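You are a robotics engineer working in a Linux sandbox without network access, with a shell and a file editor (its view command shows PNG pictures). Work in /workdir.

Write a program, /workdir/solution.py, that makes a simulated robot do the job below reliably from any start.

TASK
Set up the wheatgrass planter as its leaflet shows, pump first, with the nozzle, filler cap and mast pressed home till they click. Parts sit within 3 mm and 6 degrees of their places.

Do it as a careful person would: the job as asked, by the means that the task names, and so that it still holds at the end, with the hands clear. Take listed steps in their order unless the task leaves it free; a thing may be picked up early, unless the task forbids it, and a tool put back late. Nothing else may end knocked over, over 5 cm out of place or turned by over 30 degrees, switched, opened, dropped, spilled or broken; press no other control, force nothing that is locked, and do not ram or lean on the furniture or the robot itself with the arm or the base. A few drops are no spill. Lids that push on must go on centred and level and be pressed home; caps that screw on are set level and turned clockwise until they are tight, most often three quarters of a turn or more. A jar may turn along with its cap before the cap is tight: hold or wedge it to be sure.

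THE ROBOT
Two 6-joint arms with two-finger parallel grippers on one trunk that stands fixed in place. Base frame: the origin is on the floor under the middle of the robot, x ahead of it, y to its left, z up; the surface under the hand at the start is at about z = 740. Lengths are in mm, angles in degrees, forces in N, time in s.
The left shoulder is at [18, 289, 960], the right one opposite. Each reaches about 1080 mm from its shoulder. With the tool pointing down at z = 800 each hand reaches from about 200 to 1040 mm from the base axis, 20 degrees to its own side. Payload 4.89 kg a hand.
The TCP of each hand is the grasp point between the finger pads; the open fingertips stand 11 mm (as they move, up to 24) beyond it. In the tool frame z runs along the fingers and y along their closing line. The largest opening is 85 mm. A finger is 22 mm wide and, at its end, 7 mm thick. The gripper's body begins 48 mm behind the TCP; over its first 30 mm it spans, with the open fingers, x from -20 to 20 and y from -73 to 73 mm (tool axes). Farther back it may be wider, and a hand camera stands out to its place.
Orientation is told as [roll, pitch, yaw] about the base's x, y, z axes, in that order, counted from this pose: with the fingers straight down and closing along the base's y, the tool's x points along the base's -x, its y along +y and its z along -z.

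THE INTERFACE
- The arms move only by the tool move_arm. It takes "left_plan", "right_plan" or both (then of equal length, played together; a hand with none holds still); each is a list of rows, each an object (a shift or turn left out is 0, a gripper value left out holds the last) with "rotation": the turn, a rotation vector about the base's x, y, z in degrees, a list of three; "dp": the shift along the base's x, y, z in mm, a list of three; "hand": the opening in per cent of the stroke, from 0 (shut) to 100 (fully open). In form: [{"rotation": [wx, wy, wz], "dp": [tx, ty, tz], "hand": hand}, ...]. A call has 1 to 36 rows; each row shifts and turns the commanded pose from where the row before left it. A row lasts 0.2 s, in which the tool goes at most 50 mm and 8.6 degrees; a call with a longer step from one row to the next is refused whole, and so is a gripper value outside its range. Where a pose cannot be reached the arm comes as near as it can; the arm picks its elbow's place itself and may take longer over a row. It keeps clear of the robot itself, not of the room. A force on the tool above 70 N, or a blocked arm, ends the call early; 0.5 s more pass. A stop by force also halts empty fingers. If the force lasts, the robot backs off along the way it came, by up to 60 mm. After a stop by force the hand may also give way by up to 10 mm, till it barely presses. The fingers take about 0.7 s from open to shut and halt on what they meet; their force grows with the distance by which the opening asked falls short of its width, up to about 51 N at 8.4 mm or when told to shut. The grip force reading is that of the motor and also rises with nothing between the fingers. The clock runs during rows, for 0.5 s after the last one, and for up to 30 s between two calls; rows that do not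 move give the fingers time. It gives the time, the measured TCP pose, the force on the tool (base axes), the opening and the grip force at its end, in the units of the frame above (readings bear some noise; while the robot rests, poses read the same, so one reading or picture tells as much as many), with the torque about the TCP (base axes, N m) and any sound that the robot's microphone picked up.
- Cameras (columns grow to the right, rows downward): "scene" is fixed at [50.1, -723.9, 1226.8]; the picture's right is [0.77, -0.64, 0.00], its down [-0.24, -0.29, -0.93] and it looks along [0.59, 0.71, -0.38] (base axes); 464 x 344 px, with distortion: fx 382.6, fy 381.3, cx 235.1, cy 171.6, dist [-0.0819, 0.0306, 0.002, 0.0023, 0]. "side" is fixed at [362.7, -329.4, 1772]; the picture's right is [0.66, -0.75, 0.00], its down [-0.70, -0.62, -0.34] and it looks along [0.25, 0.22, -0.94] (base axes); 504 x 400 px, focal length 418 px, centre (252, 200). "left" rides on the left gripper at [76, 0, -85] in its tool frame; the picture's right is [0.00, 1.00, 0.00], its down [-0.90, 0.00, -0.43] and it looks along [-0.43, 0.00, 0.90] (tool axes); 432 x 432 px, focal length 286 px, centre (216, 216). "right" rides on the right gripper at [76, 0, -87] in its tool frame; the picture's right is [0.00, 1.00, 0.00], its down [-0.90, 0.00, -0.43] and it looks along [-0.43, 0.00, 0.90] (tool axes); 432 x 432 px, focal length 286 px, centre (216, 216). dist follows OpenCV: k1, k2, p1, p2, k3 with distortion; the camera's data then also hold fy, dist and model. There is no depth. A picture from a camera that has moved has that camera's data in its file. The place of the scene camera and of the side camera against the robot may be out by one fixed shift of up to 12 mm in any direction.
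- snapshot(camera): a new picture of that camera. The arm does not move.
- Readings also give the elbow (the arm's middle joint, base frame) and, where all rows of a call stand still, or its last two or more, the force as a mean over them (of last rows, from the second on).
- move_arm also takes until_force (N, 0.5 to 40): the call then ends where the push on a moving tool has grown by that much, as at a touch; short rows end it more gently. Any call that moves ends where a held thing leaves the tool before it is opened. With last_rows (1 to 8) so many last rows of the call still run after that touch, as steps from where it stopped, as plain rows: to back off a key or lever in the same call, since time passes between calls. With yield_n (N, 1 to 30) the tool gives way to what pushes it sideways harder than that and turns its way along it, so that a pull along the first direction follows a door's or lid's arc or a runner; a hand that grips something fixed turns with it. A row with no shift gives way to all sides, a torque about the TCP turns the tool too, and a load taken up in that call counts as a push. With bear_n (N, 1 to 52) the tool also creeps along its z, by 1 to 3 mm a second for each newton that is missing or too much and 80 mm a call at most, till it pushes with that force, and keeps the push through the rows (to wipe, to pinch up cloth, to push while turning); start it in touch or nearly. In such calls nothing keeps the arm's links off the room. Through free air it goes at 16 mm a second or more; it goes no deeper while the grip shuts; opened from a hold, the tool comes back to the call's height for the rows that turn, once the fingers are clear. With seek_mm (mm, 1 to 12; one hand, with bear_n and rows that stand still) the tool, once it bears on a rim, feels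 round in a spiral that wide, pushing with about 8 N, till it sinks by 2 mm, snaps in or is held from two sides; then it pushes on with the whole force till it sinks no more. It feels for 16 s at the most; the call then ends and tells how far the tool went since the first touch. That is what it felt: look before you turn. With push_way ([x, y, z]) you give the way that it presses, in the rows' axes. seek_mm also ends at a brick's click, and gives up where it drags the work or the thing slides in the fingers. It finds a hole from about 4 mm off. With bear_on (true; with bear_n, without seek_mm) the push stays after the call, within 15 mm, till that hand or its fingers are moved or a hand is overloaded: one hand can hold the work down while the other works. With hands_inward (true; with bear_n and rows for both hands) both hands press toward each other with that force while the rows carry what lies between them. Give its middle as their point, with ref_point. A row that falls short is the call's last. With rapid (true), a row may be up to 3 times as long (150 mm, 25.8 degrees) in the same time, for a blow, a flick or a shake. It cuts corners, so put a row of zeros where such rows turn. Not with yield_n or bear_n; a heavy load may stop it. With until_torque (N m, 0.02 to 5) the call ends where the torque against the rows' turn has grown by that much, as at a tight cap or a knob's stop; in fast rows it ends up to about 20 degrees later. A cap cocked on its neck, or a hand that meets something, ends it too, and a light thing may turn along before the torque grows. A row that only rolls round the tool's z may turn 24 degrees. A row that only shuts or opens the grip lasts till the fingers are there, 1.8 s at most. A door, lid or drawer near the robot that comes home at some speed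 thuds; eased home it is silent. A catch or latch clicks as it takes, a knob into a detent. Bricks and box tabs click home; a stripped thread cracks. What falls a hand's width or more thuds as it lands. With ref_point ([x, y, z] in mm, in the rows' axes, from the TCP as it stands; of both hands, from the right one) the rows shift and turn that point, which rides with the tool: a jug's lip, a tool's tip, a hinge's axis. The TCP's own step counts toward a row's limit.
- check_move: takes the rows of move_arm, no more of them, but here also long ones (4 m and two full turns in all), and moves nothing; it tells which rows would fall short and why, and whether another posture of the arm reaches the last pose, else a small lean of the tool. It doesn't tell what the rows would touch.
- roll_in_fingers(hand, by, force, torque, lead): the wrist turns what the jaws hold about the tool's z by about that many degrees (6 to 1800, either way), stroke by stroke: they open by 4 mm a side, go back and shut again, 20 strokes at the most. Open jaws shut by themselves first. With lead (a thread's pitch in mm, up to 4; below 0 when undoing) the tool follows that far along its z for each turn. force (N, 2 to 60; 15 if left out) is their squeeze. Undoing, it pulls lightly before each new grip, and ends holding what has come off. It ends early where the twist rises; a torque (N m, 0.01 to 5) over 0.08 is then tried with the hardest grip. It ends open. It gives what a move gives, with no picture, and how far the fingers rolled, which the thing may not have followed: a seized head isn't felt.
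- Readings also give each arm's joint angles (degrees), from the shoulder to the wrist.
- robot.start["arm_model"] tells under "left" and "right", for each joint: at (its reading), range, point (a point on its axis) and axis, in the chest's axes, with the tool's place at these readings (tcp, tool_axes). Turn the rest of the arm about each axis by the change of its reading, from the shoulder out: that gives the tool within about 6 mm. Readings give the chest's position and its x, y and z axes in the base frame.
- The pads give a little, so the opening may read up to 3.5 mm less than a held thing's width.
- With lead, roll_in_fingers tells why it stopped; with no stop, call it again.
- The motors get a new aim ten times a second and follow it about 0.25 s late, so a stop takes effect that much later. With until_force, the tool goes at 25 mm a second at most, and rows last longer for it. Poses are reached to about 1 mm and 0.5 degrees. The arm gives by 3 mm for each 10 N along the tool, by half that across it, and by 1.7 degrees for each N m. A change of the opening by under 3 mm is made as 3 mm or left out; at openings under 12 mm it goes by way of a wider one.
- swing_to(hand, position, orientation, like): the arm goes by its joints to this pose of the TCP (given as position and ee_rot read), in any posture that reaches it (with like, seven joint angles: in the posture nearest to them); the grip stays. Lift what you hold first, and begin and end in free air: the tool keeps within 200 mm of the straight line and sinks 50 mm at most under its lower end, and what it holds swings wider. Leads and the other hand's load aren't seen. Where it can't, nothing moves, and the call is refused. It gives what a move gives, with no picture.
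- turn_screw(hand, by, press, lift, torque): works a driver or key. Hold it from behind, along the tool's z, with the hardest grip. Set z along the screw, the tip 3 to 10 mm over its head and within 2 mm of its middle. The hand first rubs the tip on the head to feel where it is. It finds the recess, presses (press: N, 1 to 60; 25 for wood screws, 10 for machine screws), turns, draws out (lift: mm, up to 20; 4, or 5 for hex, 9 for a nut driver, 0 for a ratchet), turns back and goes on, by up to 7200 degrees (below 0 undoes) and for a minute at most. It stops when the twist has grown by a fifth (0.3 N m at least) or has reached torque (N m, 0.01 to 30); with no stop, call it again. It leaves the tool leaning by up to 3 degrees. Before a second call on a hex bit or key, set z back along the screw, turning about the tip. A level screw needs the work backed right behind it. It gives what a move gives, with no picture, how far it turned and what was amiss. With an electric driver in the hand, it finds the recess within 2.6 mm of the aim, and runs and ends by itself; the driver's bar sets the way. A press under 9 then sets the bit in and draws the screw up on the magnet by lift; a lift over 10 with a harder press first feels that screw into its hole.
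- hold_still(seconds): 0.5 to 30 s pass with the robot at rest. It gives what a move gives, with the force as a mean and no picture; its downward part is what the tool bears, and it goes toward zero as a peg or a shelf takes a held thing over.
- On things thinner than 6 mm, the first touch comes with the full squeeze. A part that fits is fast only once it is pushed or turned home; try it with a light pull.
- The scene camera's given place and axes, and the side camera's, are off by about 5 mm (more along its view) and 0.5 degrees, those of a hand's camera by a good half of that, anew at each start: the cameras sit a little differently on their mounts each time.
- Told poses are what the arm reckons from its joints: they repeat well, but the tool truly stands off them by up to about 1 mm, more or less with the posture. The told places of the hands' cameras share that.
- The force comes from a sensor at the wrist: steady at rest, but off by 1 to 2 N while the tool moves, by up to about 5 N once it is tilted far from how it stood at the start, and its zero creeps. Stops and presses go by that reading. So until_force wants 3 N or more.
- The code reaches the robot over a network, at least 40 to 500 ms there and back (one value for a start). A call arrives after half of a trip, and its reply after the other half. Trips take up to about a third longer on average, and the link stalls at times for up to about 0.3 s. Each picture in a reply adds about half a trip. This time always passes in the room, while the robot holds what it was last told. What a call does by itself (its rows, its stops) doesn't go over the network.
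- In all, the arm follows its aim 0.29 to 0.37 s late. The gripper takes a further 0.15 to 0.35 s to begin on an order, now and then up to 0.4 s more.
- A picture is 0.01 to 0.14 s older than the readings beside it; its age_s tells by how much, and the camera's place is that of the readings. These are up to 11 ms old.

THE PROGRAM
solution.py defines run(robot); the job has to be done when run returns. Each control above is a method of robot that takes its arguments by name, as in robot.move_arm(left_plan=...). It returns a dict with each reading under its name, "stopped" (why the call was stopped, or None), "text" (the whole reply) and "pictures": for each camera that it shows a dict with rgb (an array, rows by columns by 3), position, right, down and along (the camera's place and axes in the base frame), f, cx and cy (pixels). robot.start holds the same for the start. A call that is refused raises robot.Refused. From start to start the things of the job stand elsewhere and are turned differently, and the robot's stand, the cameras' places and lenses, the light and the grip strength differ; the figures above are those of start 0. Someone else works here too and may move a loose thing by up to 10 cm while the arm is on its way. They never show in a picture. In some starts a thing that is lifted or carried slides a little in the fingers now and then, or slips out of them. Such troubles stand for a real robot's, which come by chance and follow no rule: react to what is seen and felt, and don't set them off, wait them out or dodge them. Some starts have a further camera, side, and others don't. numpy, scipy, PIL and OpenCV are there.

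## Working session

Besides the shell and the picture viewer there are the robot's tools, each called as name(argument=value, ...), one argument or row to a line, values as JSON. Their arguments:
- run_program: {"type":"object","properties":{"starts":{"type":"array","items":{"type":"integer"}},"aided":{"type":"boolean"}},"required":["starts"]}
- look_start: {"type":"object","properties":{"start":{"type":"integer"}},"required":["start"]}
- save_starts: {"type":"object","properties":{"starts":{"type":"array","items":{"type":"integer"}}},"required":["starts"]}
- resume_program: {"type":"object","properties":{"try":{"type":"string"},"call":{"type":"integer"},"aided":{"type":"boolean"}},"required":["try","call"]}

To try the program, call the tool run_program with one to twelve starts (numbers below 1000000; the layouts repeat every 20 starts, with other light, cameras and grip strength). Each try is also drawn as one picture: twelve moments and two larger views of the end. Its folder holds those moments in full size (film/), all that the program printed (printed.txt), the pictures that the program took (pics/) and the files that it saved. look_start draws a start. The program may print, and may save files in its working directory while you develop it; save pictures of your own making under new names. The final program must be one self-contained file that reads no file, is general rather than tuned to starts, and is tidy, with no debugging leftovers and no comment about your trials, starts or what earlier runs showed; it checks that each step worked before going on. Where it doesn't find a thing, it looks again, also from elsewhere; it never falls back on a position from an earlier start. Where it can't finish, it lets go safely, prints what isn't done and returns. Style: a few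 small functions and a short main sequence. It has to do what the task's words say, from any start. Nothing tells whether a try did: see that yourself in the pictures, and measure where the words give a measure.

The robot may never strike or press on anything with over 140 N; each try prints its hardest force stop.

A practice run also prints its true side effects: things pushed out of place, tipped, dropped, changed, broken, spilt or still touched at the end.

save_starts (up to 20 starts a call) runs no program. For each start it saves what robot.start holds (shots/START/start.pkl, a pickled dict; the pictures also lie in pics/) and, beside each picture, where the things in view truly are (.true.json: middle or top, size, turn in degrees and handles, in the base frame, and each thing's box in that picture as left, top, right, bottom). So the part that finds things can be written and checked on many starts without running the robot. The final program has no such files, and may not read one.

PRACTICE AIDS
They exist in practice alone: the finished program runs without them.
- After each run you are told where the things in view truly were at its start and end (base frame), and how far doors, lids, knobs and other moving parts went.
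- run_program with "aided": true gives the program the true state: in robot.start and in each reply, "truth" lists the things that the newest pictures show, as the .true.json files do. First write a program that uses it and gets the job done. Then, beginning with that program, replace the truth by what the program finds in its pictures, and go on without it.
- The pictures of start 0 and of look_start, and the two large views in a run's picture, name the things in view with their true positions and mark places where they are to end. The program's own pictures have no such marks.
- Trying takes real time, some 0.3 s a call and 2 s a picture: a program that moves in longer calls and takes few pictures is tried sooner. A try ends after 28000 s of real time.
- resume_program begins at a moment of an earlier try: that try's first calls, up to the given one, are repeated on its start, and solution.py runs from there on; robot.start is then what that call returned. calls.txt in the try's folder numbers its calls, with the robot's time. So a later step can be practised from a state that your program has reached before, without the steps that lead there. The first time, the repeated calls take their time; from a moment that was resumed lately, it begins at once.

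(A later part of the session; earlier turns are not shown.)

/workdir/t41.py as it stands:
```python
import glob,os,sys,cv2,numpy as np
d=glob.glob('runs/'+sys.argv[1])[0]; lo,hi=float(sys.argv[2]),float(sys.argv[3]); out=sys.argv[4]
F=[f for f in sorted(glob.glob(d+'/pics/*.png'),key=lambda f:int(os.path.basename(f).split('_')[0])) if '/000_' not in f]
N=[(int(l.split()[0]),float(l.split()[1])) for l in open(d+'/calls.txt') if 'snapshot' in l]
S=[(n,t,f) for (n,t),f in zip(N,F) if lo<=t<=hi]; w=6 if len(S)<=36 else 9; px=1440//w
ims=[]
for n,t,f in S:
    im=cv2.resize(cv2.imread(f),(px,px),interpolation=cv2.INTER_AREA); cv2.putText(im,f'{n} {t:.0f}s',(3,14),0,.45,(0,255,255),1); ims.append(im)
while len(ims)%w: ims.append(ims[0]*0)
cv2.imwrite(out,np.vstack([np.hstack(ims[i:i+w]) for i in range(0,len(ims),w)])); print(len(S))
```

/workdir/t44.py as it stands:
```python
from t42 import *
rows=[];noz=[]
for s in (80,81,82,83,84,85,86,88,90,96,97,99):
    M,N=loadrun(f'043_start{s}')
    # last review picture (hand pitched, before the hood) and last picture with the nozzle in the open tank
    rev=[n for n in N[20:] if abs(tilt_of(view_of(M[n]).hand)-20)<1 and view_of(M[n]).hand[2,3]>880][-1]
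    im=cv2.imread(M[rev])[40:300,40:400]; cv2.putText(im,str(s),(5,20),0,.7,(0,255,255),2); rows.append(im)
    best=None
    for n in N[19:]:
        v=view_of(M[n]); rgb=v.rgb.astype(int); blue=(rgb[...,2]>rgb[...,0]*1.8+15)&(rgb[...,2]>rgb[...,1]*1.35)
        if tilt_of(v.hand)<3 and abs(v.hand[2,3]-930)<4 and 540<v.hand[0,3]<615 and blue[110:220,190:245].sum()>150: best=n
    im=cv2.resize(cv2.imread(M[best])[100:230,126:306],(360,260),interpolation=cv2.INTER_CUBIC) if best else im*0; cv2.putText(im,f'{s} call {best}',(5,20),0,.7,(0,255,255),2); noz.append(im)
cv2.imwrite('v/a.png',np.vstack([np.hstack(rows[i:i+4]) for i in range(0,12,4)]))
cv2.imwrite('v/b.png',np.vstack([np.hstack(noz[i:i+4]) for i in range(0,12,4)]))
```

run_program(
  starts=[89,92,93,94,95,98,160,163,167,171,177,181],
)

```text
start 89: the program ran to its end; ended at 859 s after 339 calls; force stops 0; side effects: none; picture: runs/047_start89/film.png
truly, at the start (base frame, mm): black water pump middle [859.0, -207.0, 759.0], turned -3.0 degrees; teal planter deck middle [740.0, 50.0, 755.0], turned -90.0 degrees; black net pot middle [436.0, -146.0, 761.0], turned 121.0 degrees; brown seed pod middle [388.0, -232.0, 764.0], turned -63.0 degrees; clear dome middle [398.0, -69.0, 757.0], turned 88.0 degrees; black net pot middle [660.0, -168.0, 761.0], turned -39.0 degrees; brown seed pod middle [697.0, -296.0, 764.0], turned -106.0 degrees; clear dome middle [527.0, 298.0, 757.0], turned 147.0 degrees; black net pot middle [907.0, -281.0, 761.0], turned -82.0 degrees; brown seed pod middle [475.0, -222.0, 764.0], turned -65.0 degrees; clear dome middle [419.0, 86.0, 757.0], turned -83.0 degrees; black net pot middle [564.0, -248.0, 761.0], turned 84.0 degrees; brown seed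 pod middle [810.0, -263.0, 764.0], turned 89.0 degrees; clear dome middle [316.0, 158.0, 757.0], turned -4.0 degrees; red level float middle [670.0, -247.0, 767.0], turned -37.0 degrees; white lamp hood middle [776.0, 345.0, 750.0], turned 180.0 degrees
truly, at the end (base frame, mm): black water pump middle [552.0, 50.0, 764.0], turned -90.0 degrees; teal planter deck middle [576.0, 51.0, 817.0], turned -90.0 degrees; black net pot middle [590.0, 147.0, 801.0], turned 130.0 degrees; brown seed pod middle [590.0, 83.0, 807.0], turned -63.0 degrees; clear dome middle [589.0, -45.0, 830.0], turned 87.0 degrees; black net pot middle [590.0, 83.0, 801.0], turned -30.0 degrees; brown seed pod middle [588.0, -45.0, 807.0], turned -16.0 degrees; clear dome middle [590.0, 146.0, 830.0], turned 117.0 degrees; black net pot middle [589.0, -45.0, 801.0], turned -52.0 degrees; brown seed pod middle [590.0, 147.0, 807.0], turned -65.0 degrees; clear dome middle [589.0, 19.0, 830.0], turned -53.0 degrees; black net pot middle [590.0, 20.0, 801.0], turned 83.0 degrees; brown seed pod middle [589.0, 20.0, 807.0], turned 10.0 degrees; clear dome middle [589.0, 82.0, 830.0], turned -50.0 degrees; red level float middle [545.0, -12.0, 799.0], turned -37.0 degrees; white lamp hood middle [611.0, 50.0, 920.0], turned -90.0 degrees
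The planter is set up.

start 92: the program ran to its end; ended at 3006 s after 1194 calls; force stops 0; side effects: none; picture: runs/047_start92/film.png
truly, at the start (base frame, mm): black water pump middle [895.0, -187.0, 759.0], turned -40.0 degrees; teal planter deck middle [784.0, 93.0, 755.0], turned -89.0 degrees; black net pot middle [429.0, -220.0, 761.0], turned 83.0 degrees; brown seed pod middle [701.0, -253.0, 764.0], turned -152.0 degrees; clear dome middle [618.0, 311.0, 757.0], turned -40.0 degrees; black net pot middle [467.0, 138.0, 761.0], turned -36.0 degrees; brown seed pod middle [746.0, -167.0, 764.0], turned -34.0 degrees; clear dome middle [476.0, 288.0, 757.0], turned 73.0 degrees; black net pot middle [830.0, -170.0, 761.0], turned 171.0 degrees; brown seed pod middle [512.0, -82.0, 764.0], turned -119.0 degrees; clear dome middle [518.0, 45.0, 757.0], turned -45.0 degrees; black net pot middle [440.0, -32.0, 761.0], turned 64.0 degrees; brown seed pod middle [519.0, -274.0, 764.0], turned -131.0 degrees; clear dome middle [431.0, 398.0, 757.0], turned -6.0 degrees; red level float middle [639.0, -229.0, 767.0], turned 31.0 degrees; white lamp hood middle [819.0, 392.0, 750.0], turned 179.0 degrees
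truly, at the end (base frame, mm): black water pump middle [601.0, 100.0, 764.0], turned 90.0 degrees; teal planter deck middle [581.0, 105.0, 825.0], turned -96.0 degrees; black net pot middle [543.0, -6.0, 759.0], turned 103.0 degrees; brown seed pod middle [593.0, 72.0, 815.0], turned -54.0 degrees; clear dome middle [628.0, -259.0, 757.0], turned 93.0 degrees; black net pot middle [604.0, 199.0, 809.0], turned -39.0 degrees; brown seed pod middle [598.0, 134.0, 815.0], turned -43.0 degrees; clear dome middle [599.0, 133.0, 838.0], turned -2.0 degrees; black net pot middle [593.0, 72.0, 809.0], turned 159.0 degrees; brown seed pod middle [603.0, 200.0, 815.0], turned -109.0 degrees; clear dome middle [592.0, 72.0, 838.0], turned -66.0 degrees; black net pot middle [598.0, 134.0, 809.0], turned 61.0 degrees; brown seed pod middle [537.0, -6.0, 759.0], turned 75.0 degrees; clear dome middle [604.0, 199.0, 838.0], turned 8.0 degrees; red level float middle [543.0, 44.0, 807.0], turned 39.0 degrees; white lamp hood middle [819.0, 392.0, 750.0], turned 179.0 degrees
Setback: the nozzle slipped out of the fingers.
Setback: the left arm did not get where it was sent.
Setback: the left arm did not get where it was sent.
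Setback: the job is taking too long.
Not in place: cap, mast, hood.

start 93: the program ran to its end; ended at 849 s after 374 calls; force stops 0; side effects: none; picture: runs/047_start93/film.png
truly, at the start (base frame, mm): black water pump middle [707.0, -203.0, 759.0], turned -112.0 degrees; teal planter deck middle [799.0, 79.0, 755.0], turned -92.0 degrees; black net pot middle [661.0, -114.0, 761.0], turned -19.0 degrees; brown seed pod middle [813.0, -109.0, 764.0], turned 120.0 degrees; clear dome middle [394.0, 270.0, 757.0], turned -77.0 degrees; black net pot middle [481.0, 6.0, 761.0], turned 160.0 degrees; brown seed pod middle [443.0, -63.0, 764.0], turned -153.0 degrees; clear dome middle [418.0, 101.0, 757.0], turned -83.0 degrees; black net pot middle [487.0, 83.0, 761.0], turned 80.0 degrees; brown seed pod middle [729.0, -131.0, 764.0], turned 162.0 degrees; clear dome middle [574.0, 292.0, 757.0], turned -135.0 degrees; black net pot middle [583.0, -118.0, 761.0], turned 128.0 degrees; brown seed pod middle [806.0, -261.0, 764.0], turned -113.0 degrees; clear dome middle [523.0, 393.0, 757.0], turned 2.0 degrees; red level float middle [799.0, -169.0, 767.0], turned 74.0 degrees; white lamp hood middle [887.0, 320.0, 750.0], turned 179.0 degrees
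truly, at the end (base frame, mm): black water pump middle [601.0, 101.0, 764.0], turned -90.0 degrees; teal planter deck middle [626.0, 99.0, 817.0], turned -90.0 degrees; black net pot middle [640.0, 66.0, 801.0], turned -70.0 degrees; brown seed pod middle [640.0, 129.0, 807.0], turned 70.0 degrees; clear dome middle [639.0, 66.0, 830.0], turned -122.0 degrees; black net pot middle [640.0, 130.0, 801.0], turned 109.0 degrees; brown seed pod middle [641.0, 195.0, 807.0], turned -154.0 degrees; clear dome middle [639.0, 3.0, 830.0], turned -82.0 degrees; black net pot middle [641.0, 195.0, 801.0], turned 78.0 degrees; brown seed pod middle [639.0, 66.0, 807.0], turned 163.0 degrees; clear dome middle [640.0, 130.0, 830.0], turned -65.0 degrees; black net pot middle [639.0, 3.0, 801.0], turned 127.0 degrees; brown seed pod middle [639.0, 3.0, 807.0], turned -12.0 degrees; clear dome middle [641.0, 195.0, 830.0], turned -118.0 degrees; red level float middle [595.0, 35.0, 799.0], turned 74.0 degrees; white lamp hood middle [661.0, 100.0, 920.0], turned -90.0 degrees
Setback: the pot slipped out of the fingers.
The planter is set up.

start 94: the program ran to its end; ended at 1096 s after 432 calls; force stops 0; side effects: none; picture: runs/047_start94/film.png
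truly, at the start (base frame, mm): black water pump middle [1008.0, -220.0, 759.0], turned 53.0 degrees; teal planter deck middle [828.0, 105.0, 755.0], turned -91.0 degrees; black net pot middle [519.0, 182.0, 761.0], turned 83.0 degrees; brown seed pod middle [616.0, -99.0, 764.0], turned 8.0 degrees; clear dome middle [426.0, 142.0, 757.0], turned -62.0 degrees; black net pot middle [480.0, -95.0, 761.0], turned 144.0 degrees; brown seed pod middle [570.0, -266.0, 764.0], turned -16.0 degrees; clear dome middle [804.0, 340.0, 757.0], turned -88.0 degrees; black net pot middle [566.0, -27.0, 761.0], turned -112.0 degrees; brown seed pod middle [788.0, -207.0, 764.0], turned 66.0 degrees; clear dome middle [844.0, 278.0, 757.0], turned 2.0 degrees; black net pot middle [588.0, -199.0, 761.0], turned -2.0 degrees; brown seed pod middle [888.0, -107.0, 764.0], turned -122.0 degrees; clear dome middle [431.0, 283.0, 757.0], turned 103.0 degrees; red level float middle [695.0, -190.0, 767.0], turned 90.0 degrees; white lamp hood middle [957.0, 377.0, 750.0], turned 175.0 degrees
truly, at the end (base frame, mm): black water pump middle [652.0, 100.0, 764.0], turned 90.0 degrees; teal planter deck middle [676.0, 99.0, 817.0], turned -90.0 degrees; black net pot middle [689.0, 195.0, 801.0], turned 4.0 degrees; brown seed pod middle [689.0, 195.0, 807.0], turned -42.0 degrees; clear dome middle [689.0, 2.0, 830.0], turned 130.0 degrees; black net pot middle [688.0, 67.0, 801.0], turned 76.0 degrees; brown seed pod middle [689.0, 3.0, 807.0], turned 13.0 degrees; clear dome middle [688.0, 195.0, 830.0], turned -174.0 degrees; black net pot middle [689.0, 131.0, 801.0], turned -152.0 degrees; brown seed pod middle [688.0, 68.0, 807.0], turned 126.0 degrees; clear dome middle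 [688.0, 67.0, 830.0], turned 76.0 degrees; black net pot middle [689.0, 2.0, 801.0], turned 70.0 degrees; brown seed pod middle [689.0, 130.0, 807.0], turned -171.0 degrees; clear dome middle [688.0, 132.0, 830.0], turned 146.0 degrees; red level float middle [645.0, 34.0, 799.0], turned 99.0 degrees; white lamp hood middle [711.0, 100.0, 920.0], turned -90.0 degrees
Setback: the dome slipped out of the fingers.
The planter is set up.

start 95: the program ran to its end; ended at 772 s after 341 calls; force stops 0; side effects: none; picture: runs/047_start95/film.png
truly, at the start (base frame, mm): black water pump middle [685.0, -183.0, 759.0], turned 102.0 degrees; teal planter deck middle [801.0, 127.0, 755.0], turned -83.0 degrees; black net pot middle [414.0, 223.0, 761.0], turned 42.0 degrees; brown seed pod middle [515.0, 16.0, 764.0], turned 148.0 degrees; clear dome middle [643.0, 403.0, 757.0], turned -56.0 degrees; black net pot middle [448.0, 31.0, 761.0], turned -86.0 degrees; brown seed pod middle [341.0, 23.0, 764.0], turned -7.0 degrees; clear dome middle [504.0, 242.0, 757.0], turned 169.0 degrees; black net pot middle [621.0, -51.0, 761.0], turned -156.0 degrees; brown seed pod middle [529.0, -107.0, 764.0], turned -98.0 degrees; clear dome middle [543.0, 357.0, 757.0], turned 1.0 degrees; black net pot middle [848.0, -194.0, 761.0], turned 60.0 degrees; brown seed pod middle [500.0, 89.0, 764.0], turned -147.0 degrees; clear dome middle [446.0, 385.0, 757.0], turned 160.0 degrees; red level float middle [487.0, -169.0, 767.0], turned -133.0 degrees; white lamp hood middle [817.0, 429.0, 750.0], turned -180.0 degrees
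truly, at the end (base frame, mm): black water pump middle [601.0, 151.0, 764.0], turned 90.0 degrees; teal planter deck middle [626.0, 150.0, 817.0], turned -90.0 degrees; black net pot middle [641.0, 246.0, 801.0], turned 41.0 degrees; brown seed pod middle [639.0, 117.0, 807.0], turned 108.0 degrees; clear dome middle [640.0, 245.0, 830.0], turned -12.0 degrees; black net pot middle [640.0, 181.0, 801.0], turned -136.0 degrees; brown seed pod middle [639.0, 181.0, 807.0], turned -8.0 degrees; clear dome middle [639.0, 53.0, 830.0], turned 169.0 degrees; black net pot middle [639.0, 117.0, 801.0], turned -75.0 degrees; brown seed pod middle [640.0, 53.0, 807.0], turned -98.0 degrees; clear dome middle [639.0, 118.0, 830.0], turned 76.0 degrees; black net pot middle [640.0, 53.0, 801.0], turned -20.0 degrees; brown seed pod middle [641.0, 247.0, 807.0], turned -127.0 degrees; clear dome middle [639.0, 181.0, 830.0], turned -170.0 degrees; red level float middle [595.0, 86.0, 799.0], turned -134.0 degrees; white lamp hood middle [661.0, 149.0, 920.0], turned -89.0 degrees
The planter is set up.

start 98: the program ran to its end; ended at 867 s after 339 calls; force stops 0; side effects: none; picture: runs/047_start98/film.png
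truly, at the start (base frame, mm): black water pump middle [715.0, -305.0, 759.0], turned 160.0 degrees; teal planter deck middle [747.0, -20.0, 755.0], turned -87.0 degrees; black net pot middle [458.0, 26.0, 761.0], turned -71.0 degrees; brown seed pod middle [796.0, -258.0, 764.0], turned 23.0 degrees; clear dome middle [386.0, 35.0, 757.0], turned 106.0 degrees; black net pot middle [400.0, -189.0, 761.0], turned 113.0 degrees; brown seed pod middle [656.0, -333.0, 764.0], turned -144.0 degrees; clear dome middle [480.0, 189.0, 757.0], turned -54.0 degrees; black net pot middle [432.0, -275.0, 761.0], turned -158.0 degrees; brown seed pod middle [757.0, -194.0, 764.0], turned -156.0 degrees; clear dome middle [387.0, 249.0, 757.0], turned -96.0 degrees; black net pot middle [539.0, -183.0, 761.0], turned -93.0 degrees; brown seed pod middle [815.0, -324.0, 764.0], turned -41.0 degrees; clear dome middle [511.0, 315.0, 757.0], turned 100.0 degrees; red level float middle [653.0, -220.0, 767.0], turned 119.0 degrees; white lamp hood middle [776.0, 288.0, 750.0], turned -179.0 degrees
truly, at the end (base frame, mm): black water pump middle [552.0, 0.0, 764.0], turned -90.0 degrees; teal planter deck middle [575.0, 1.0, 817.0], turned -90.0 degrees; black net pot middle [588.0, 97.0, 801.0], turned -70.0 degrees; brown seed pod middle [590.0, 32.0, 807.0], turned 100.0 degrees; clear dome middle [590.0, -95.0, 830.0], turned 105.0 degrees; black net pot middle [589.0, -32.0, 801.0], turned 107.0 degrees; brown seed pod middle [590.0, -96.0, 807.0], turned -34.0 degrees; clear dome middle [589.0, -33.0, 830.0], turned 7.0 degrees; black net pot middle [590.0, -95.0, 801.0], turned -158.0 degrees; brown seed pod middle [587.0, 96.0, 807.0], turned -146.0 degrees; clear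 dome middle [589.0, 32.0, 830.0], turned -54.0 degrees; black net pot middle [589.0, 32.0, 801.0], turned -5.0 degrees; brown seed pod middle [589.0, -32.0, 807.0], turned -139.0 degrees; clear dome middle [588.0, 96.0, 830.0], turned -32.0 degrees; red level float middle [544.0, -64.0, 799.0], turned 123.0 degrees; white lamp hood middle [611.0, 0.0, 920.0], turned -90.0 degrees
The planter is set up.

start 160: the program ran to its end; ended at 754 s after 341 calls; force stops 1, the hardest at 70 N; side effects: none; picture: runs/047_start160/film.png
truly, at the start (base frame, mm): black water pump middle [916.0, -300.0, 759.0], turned 27.0 degrees; teal planter deck middle [785.0, 3.0, 755.0], turned -89.0 degrees; black net pot middle [468.0, 34.0, 761.0], turned 0.0 degrees; brown seed pod middle [779.0, -173.0, 764.0], turned -129.0 degrees; clear dome middle [474.0, -30.0, 757.0], turned -103.0 degrees; black net pot middle [445.0, -251.0, 761.0], turned 84.0 degrees; brown seed pod middle [453.0, -172.0, 764.0], turned 107.0 degrees; clear dome middle [611.0, 272.0, 757.0], turned -12.0 degrees; black net pot middle [537.0, -279.0, 761.0], turned -142.0 degrees; brown seed pod middle [634.0, -190.0, 764.0], turned 69.0 degrees; clear dome middle [462.0, 144.0, 757.0], turned 100.0 degrees; black net pot middle [736.0, -244.0, 761.0], turned 17.0 degrees; brown seed pod middle [740.0, -310.0, 764.0], turned -84.0 degrees; clear dome middle [565.0, 199.0, 757.0], turned -98.0 degrees; red level float middle [677.0, -279.0, 767.0], turned -80.0 degrees; white lamp hood middle [794.0, 298.0, 750.0], turned -180.0 degrees
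truly, at the end (base frame, mm): black water pump middle [602.0, 1.0, 764.0], turned 90.0 degrees; teal planter deck middle [626.0, 1.0, 817.0], turned -90.0 degrees; black net pot middle [640.0, 96.0, 801.0], turned 69.0 degrees; brown seed pod middle [639.0, 32.0, 807.0], turned 9.0 degrees; clear dome middle [639.0, -95.0, 830.0], turned -103.0 degrees; black net pot middle [640.0, -32.0, 801.0], turned 85.0 degrees; brown seed pod middle [641.0, 96.0, 807.0], turned 107.0 degrees; clear dome middle [641.0, 96.0, 830.0], turned -48.0 degrees; black net pot middle [639.0, -95.0, 801.0], turned -141.0 degrees; brown seed pod middle [641.0, -31.0, 807.0], turned 167.0 degrees; clear dome middle [640.0, -32.0, 830.0], turned 145.0 degrees; black net pot middle [639.0, 32.0, 801.0], turned -55.0 degrees; brown seed pod middle [638.0, -95.0, 807.0], turned -83.0 degrees; clear dome middle [639.0, 33.0, 830.0], turned -63.0 degrees; red level float middle [595.0, -63.0, 799.0], turned -80.0 degrees; white lamp hood middle [661.0, 0.0, 920.0], turned -90.0 degrees
The planter is set up.

start 163: the program ran to its end; ended at 1069 s after 438 calls; force stops 0; side effects: none; picture: runs/047_start163/film.png
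truly, at the start (base frame, mm): black water pump middle [894.0, -188.0, 759.0], turned -82.0 degrees; teal planter deck middle [796.0, 75.0, 755.0], turned -95.0 degrees; black net pot middle [482.0, -113.0, 761.0], turned 103.0 degrees; brown seed pod middle [558.0, -184.0, 764.0], turned 12.0 degrees; clear dome middle [404.0, 217.0, 757.0], turned 5.0 degrees; black net pot middle [427.0, 10.0, 761.0], turned 165.0 degrees; brown seed pod middle [526.0, 39.0, 764.0], turned 146.0 degrees; clear dome middle [449.0, 414.0, 757.0], turned 162.0 degrees; black net pot middle [754.0, -122.0, 761.0], turned 116.0 degrees; brown seed pod middle [528.0, -47.0, 764.0], turned 146.0 degrees; clear dome middle [470.0, 247.0, 757.0], turned 20.0 degrees; black net pot middle [648.0, -175.0, 761.0], turned 169.0 degrees; brown seed pod middle [843.0, -138.0, 764.0], turned 147.0 degrees; clear dome middle [549.0, 343.0, 757.0], turned 28.0 degrees; red level float middle [571.0, -130.0, 767.0], turned 143.0 degrees; white lamp hood middle [805.0, 397.0, 750.0], turned -180.0 degrees
truly, at the end (base frame, mm): black water pump middle [601.0, 101.0, 764.0], turned 90.0 degrees; teal planter deck middle [626.0, 100.0, 817.0], turned -90.0 degrees; black net pot middle [640.0, 132.0, 801.0], turned 102.0 degrees; brown seed pod middle [639.0, 5.0, 807.0], turned -50.0 degrees; clear dome middle [639.0, 5.0, 830.0], turned 9.0 degrees; black net pot middle [640.0, 197.0, 801.0], turned 165.0 degrees; brown seed pod middle [640.0, 198.0, 807.0], turned 146.0 degrees; clear dome middle [640.0, 197.0, 830.0], turned 117.0 degrees; black net pot middle [640.0, 68.0, 801.0], turned 116.0 degrees; brown seed pod middle [641.0, 132.0, 807.0], turned 127.0 degrees; clear dome middle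 [640.0, 69.0, 830.0], turned 65.0 degrees; black net pot middle [639.0, 4.0, 801.0], turned 168.0 degrees; brown seed pod middle [639.0, 69.0, 807.0], turned 137.0 degrees; clear dome middle [640.0, 133.0, 830.0], turned 73.0 degrees; red level float middle [595.0, 36.0, 799.0], turned 133.0 degrees; white lamp hood middle [661.0, 100.0, 920.0], turned -90.0 degrees
Setback: the pump slipped out of the fingers.
The planter is set up.

start 167: the program ran to its end; ended at 1029 s after 413 calls; force stops 0; side effects: none; picture: runs/047_start167/film.png
truly, at the start (base frame, mm): black water pump middle [508.0, -164.0, 759.0], turned -11.0 degrees; teal planter deck middle [735.0, 97.0, 755.0], turned -88.0 degrees; black net pot middle [474.0, -81.0, 761.0], turned -105.0 degrees; brown seed pod middle [351.0, -96.0, 764.0], turned -37.0 degrees; clear dome middle [431.0, 161.0, 757.0], turned 136.0 degrees; black net pot middle [730.0, -194.0, 761.0], turned -54.0 degrees; brown seed pod middle [756.0, -80.0, 764.0], turned 124.0 degrees; clear dome middle [759.0, 311.0, 757.0], turned 179.0 degrees; black net pot middle [423.0, 21.0, 761.0], turned -85.0 degrees; brown seed pod middle [428.0, -243.0, 764.0], turned 114.0 degrees; clear dome middle [454.0, 362.0, 757.0], turned -21.0 degrees; black net pot middle [572.0, -120.0, 761.0], turned 76.0 degrees; brown seed pod middle [845.0, -205.0, 764.0], turned 45.0 degrees; clear dome middle [410.0, 275.0, 757.0], turned 76.0 degrees; red level float middle [588.0, -180.0, 767.0], turned -98.0 degrees; white lamp hood middle [755.0, 397.0, 750.0], turned -180.0 degrees
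truly, at the end (base frame, mm): black water pump middle [550.0, 101.0, 764.0], turned -90.0 degrees; teal planter deck middle [574.0, 100.0, 817.0], turned -90.0 degrees; black net pot middle [588.0, 132.0, 801.0], turned -116.0 degrees; brown seed pod middle [588.0, 132.0, 807.0], turned -36.0 degrees; clear dome middle [588.0, 4.0, 830.0], turned 135.0 degrees; black net pot middle [588.0, 4.0, 801.0], turned -54.0 degrees; brown seed pod middle [588.0, 196.0, 807.0], turned 127.0 degrees; clear dome middle [588.0, 133.0, 830.0], turned -166.0 degrees; black net pot middle [588.0, 197.0, 801.0], turned -78.0 degrees; brown seed pod middle [588.0, 5.0, 807.0], turned 115.0 degrees; clear dome middle [588.0, 197.0, 830.0], turned 12.0 degrees; black net pot middle [588.0, 68.0, 801.0], turned 122.0 degrees; brown seed pod middle [588.0, 69.0, 807.0], turned 44.0 degrees; clear dome middle [589.0, 68.0, 830.0], turned 121.0 degrees; red level float middle [542.0, 37.0, 799.0], turned -98.0 degrees; white lamp hood middle [610.0, 100.0, 920.0], turned -89.0 degrees
Setback: the pump slipped out of the fingers.
The planter is set up.

start 171: the program ran to its end; ended at 756 s after 335 calls; force stops 0; side effects: none; picture: runs/047_start171/film.png
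truly, at the start (base frame, mm): black water pump middle [791.0, -96.0, 759.0], turned -34.0 degrees; teal planter deck middle [775.0, 188.0, 755.0], turned -89.0 degrees; black net pot middle [461.0, -36.0, 761.0], turned -18.0 degrees; brown seed pod middle [663.0, -205.0, 764.0], turned -40.0 degrees; clear dome middle [406.0, 140.0, 757.0], turned 167.0 degrees; black net pot middle [579.0, -52.0, 761.0], turned -16.0 degrees; brown seed pod middle [785.0, 1.0, 764.0], turned -101.0 degrees; clear dome middle [496.0, 170.0, 757.0], turned -156.0 degrees; black net pot middle [478.0, 57.0, 761.0], turned -119.0 degrees; brown seed pod middle [534.0, -140.0, 764.0], turned 113.0 degrees; clear dome middle [534.0, 441.0, 757.0], turned -19.0 degrees; black net pot middle [789.0, -168.0, 761.0], turned 172.0 degrees; brown seed pod middle [710.0, -48.0, 764.0], turned -84.0 degrees; clear dome middle [411.0, 294.0, 757.0], turned -25.0 degrees; red level float middle [549.0, -206.0, 767.0], turned -137.0 degrees; white lamp hood middle [805.0, 446.0, 750.0], turned 180.0 degrees
truly, at the end (base frame, mm): black water pump middle [601.0, 150.0, 764.0], turned -91.0 degrees; teal planter deck middle [625.0, 150.0, 817.0], turned -90.0 degrees; black net pot middle [639.0, 182.0, 801.0], turned -18.0 degrees; brown seed pod middle [637.0, 54.0, 807.0], turned 64.0 degrees; clear dome middle [638.0, 54.0, 830.0], turned 166.0 degrees; black net pot middle [638.0, 118.0, 801.0], turned -66.0 degrees; brown seed pod middle [639.0, 245.0, 807.0], turned -103.0 degrees; clear dome middle [638.0, 117.0, 830.0], turned 159.0 degrees; black net pot middle [638.0, 245.0, 801.0], turned -124.0 degrees; brown seed pod middle [639.0, 118.0, 807.0], turned 153.0 degrees; clear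 dome middle [638.0, 245.0, 830.0], turned -154.0 degrees; black net pot middle [638.0, 54.0, 801.0], turned 174.0 degrees; brown seed pod middle [640.0, 181.0, 807.0], turned -64.0 degrees; clear dome middle [639.0, 181.0, 830.0], turned -70.0 degrees; red level float middle [594.0, 85.0, 799.0], turned -76.0 degrees; white lamp hood middle [661.0, 150.0, 920.0], turned -90.0 degrees
The planter is set up.

start 177: the program ran to its end; ended at 861 s after 360 calls; force stops 0; side effects: none; picture: runs/047_start177/film.png
truly, at the start (base frame, mm): black water pump middle [722.0, -171.0, 759.0], turned 73.0 degrees; teal planter deck middle [734.0, 66.0, 755.0], turned -92.0 degrees; black net pot middle [431.0, 215.0, 761.0], turned -2.0 degrees; brown seed pod middle [696.0, -226.0, 764.0], turned 101.0 degrees; clear dome middle [486.0, 293.0, 757.0], turned -89.0 degrees; black net pot middle [559.0, -298.0, 761.0], turned 173.0 degrees; brown seed pod middle [455.0, -188.0, 764.0], turned -8.0 degrees; clear dome middle [440.0, 61.0, 757.0], turned -104.0 degrees; black net pot middle [720.0, -320.0, 761.0], turned 157.0 degrees; brown seed pod middle [781.0, -158.0, 764.0], turned -71.0 degrees; clear dome middle [571.0, 297.0, 757.0], turned -113.0 degrees; black net pot middle [440.0, -97.0, 761.0], turned 14.0 degrees; brown seed pod middle [443.0, -30.0, 764.0], turned 82.0 degrees; clear dome middle [336.0, 339.0, 757.0], turned 162.0 degrees; red level float middle [381.0, -335.0, 767.0], turned -165.0 degrees; white lamp hood middle [763.0, 345.0, 750.0], turned -180.0 degrees
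truly, at the end (base frame, mm): black water pump middle [552.0, 51.0, 764.0], turned 90.0 degrees; teal planter deck middle [576.0, 51.0, 817.0], turned -90.0 degrees; black net pot middle [591.0, 146.0, 801.0], turned -3.0 degrees; brown seed pod middle [590.0, -45.0, 807.0], turned 91.0 degrees; clear dome middle [589.0, 18.0, 830.0], turned -109.0 degrees; black net pot middle [590.0, 18.0, 801.0], turned -106.0 degrees; brown seed pod middle [589.0, 19.0, 807.0], turned -9.0 degrees; clear dome middle [590.0, -46.0, 830.0], turned -104.0 degrees; black net pot middle [590.0, -45.0, 801.0], turned -102.0 degrees; brown seed pod middle [591.0, 83.0, 807.0], turned 137.0 degrees; clear dome middle [590.0, 82.0, 830.0], turned -88.0 degrees; black net pot middle [590.0, 82.0, 801.0], turned -36.0 degrees; brown seed pod middle [590.0, 146.0, 807.0], turned 81.0 degrees; clear dome middle [590.0, 146.0, 830.0], turned -4.0 degrees; red level float middle [544.0, -13.0, 799.0], turned -171.0 degrees; white lamp hood middle [611.0, 50.0, 920.0], turned -90.0 degrees
The planter is set up.

start 181: the program ran to its end; ended at 730 s after 335 calls; force stops 0; side effects: none; picture: runs/047_start181/film.png
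truly, at the start (base frame, mm): black water pump middle [838.0, -163.0, 759.0], turned -121.0 degrees; teal planter deck middle [791.0, 48.0, 755.0], turned -96.0 degrees; black net pot middle [467.0, -2.0, 761.0], turned -3.0 degrees; brown seed pod middle [856.0, -240.0, 764.0], turned -101.0 degrees; clear dome middle [365.0, 220.0, 757.0], turned -108.0 degrees; black net pot middle [382.0, -26.0, 761.0], turned 130.0 degrees; brown seed pod middle [658.0, -186.0, 764.0], turned 69.0 degrees; clear dome middle [453.0, 86.0, 757.0], turned 86.0 degrees; black net pot middle [393.0, -263.0, 761.0], turned -44.0 degrees; brown seed pod middle [657.0, -273.0, 764.0], turned -47.0 degrees; clear dome middle [597.0, 284.0, 757.0], turned -65.0 degrees; black net pot middle [537.0, -247.0, 761.0], turned -44.0 degrees; brown seed pod middle [438.0, -168.0, 764.0], turned -89.0 degrees; clear dome middle [820.0, 237.0, 757.0], turned 111.0 degrees; red level float middle [581.0, -173.0, 767.0], turned 53.0 degrees; white lamp hood middle [870.0, 350.0, 750.0], turned -180.0 degrees
truly, at the end (base frame, mm): black water pump middle [602.0, 51.0, 764.0], turned -90.0 degrees; teal planter deck middle [626.0, 51.0, 817.0], turned -90.0 degrees; black net pot middle [639.0, 147.0, 801.0], turned -3.0 degrees; brown seed pod middle [639.0, 19.0, 807.0], turned -133.0 degrees; clear dome middle [639.0, 18.0, 830.0], turned -137.0 degrees; black net pot middle [639.0, 84.0, 801.0], turned 129.0 degrees; brown seed pod middle [639.0, 83.0, 807.0], turned 69.0 degrees; clear dome middle [640.0, -46.0, 830.0], turned 86.0 degrees; black net pot middle [640.0, -46.0, 801.0], turned -42.0 degrees; brown seed pod middle [639.0, -46.0, 807.0], turned 48.0 degrees; clear dome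 middle [639.0, 147.0, 830.0], turned -20.0 degrees; black net pot middle [639.0, 19.0, 801.0], turned -5.0 degrees; brown seed pod middle [638.0, 147.0, 807.0], turned -89.0 degrees; clear dome middle [639.0, 83.0, 830.0], turned 36.0 degrees; red level float middle [595.0, -12.0, 799.0], turned 52.0 degrees; white lamp hood middle [661.0, 51.0, 920.0], turned -91.0 degrees
The planter is set up.
```

```bash
cd /workdir && md5sum solution.py final_v14.py runs/047_start92/solution.py && timeout 100 python t41.py 047_start92 120 1100 v/c.png; sed -i 's/(80,81,82,83,84,85,86,88,90,96,97,99)/(89,93,94,95,98,160,163,167,171,177,181,92)/; s/043_start/047_start/; s/540<v.hand\[0,3\]<615/540<v.hand[0,3]<665/; s/^    rev=\(.*\)\[-1\]$/    rev=([N[-1]]+\1)[-1]/' t44.py && timeout 200 python t44.py
```

```text
217aa005928e9a8e358099c0f1537a7f  solution.py
217aa005928e9a8e358099c0f1537a7f  final_v14.py
217aa005928e9a8e358099c0f1537a7f  runs/047_start92/solution.py
129
```

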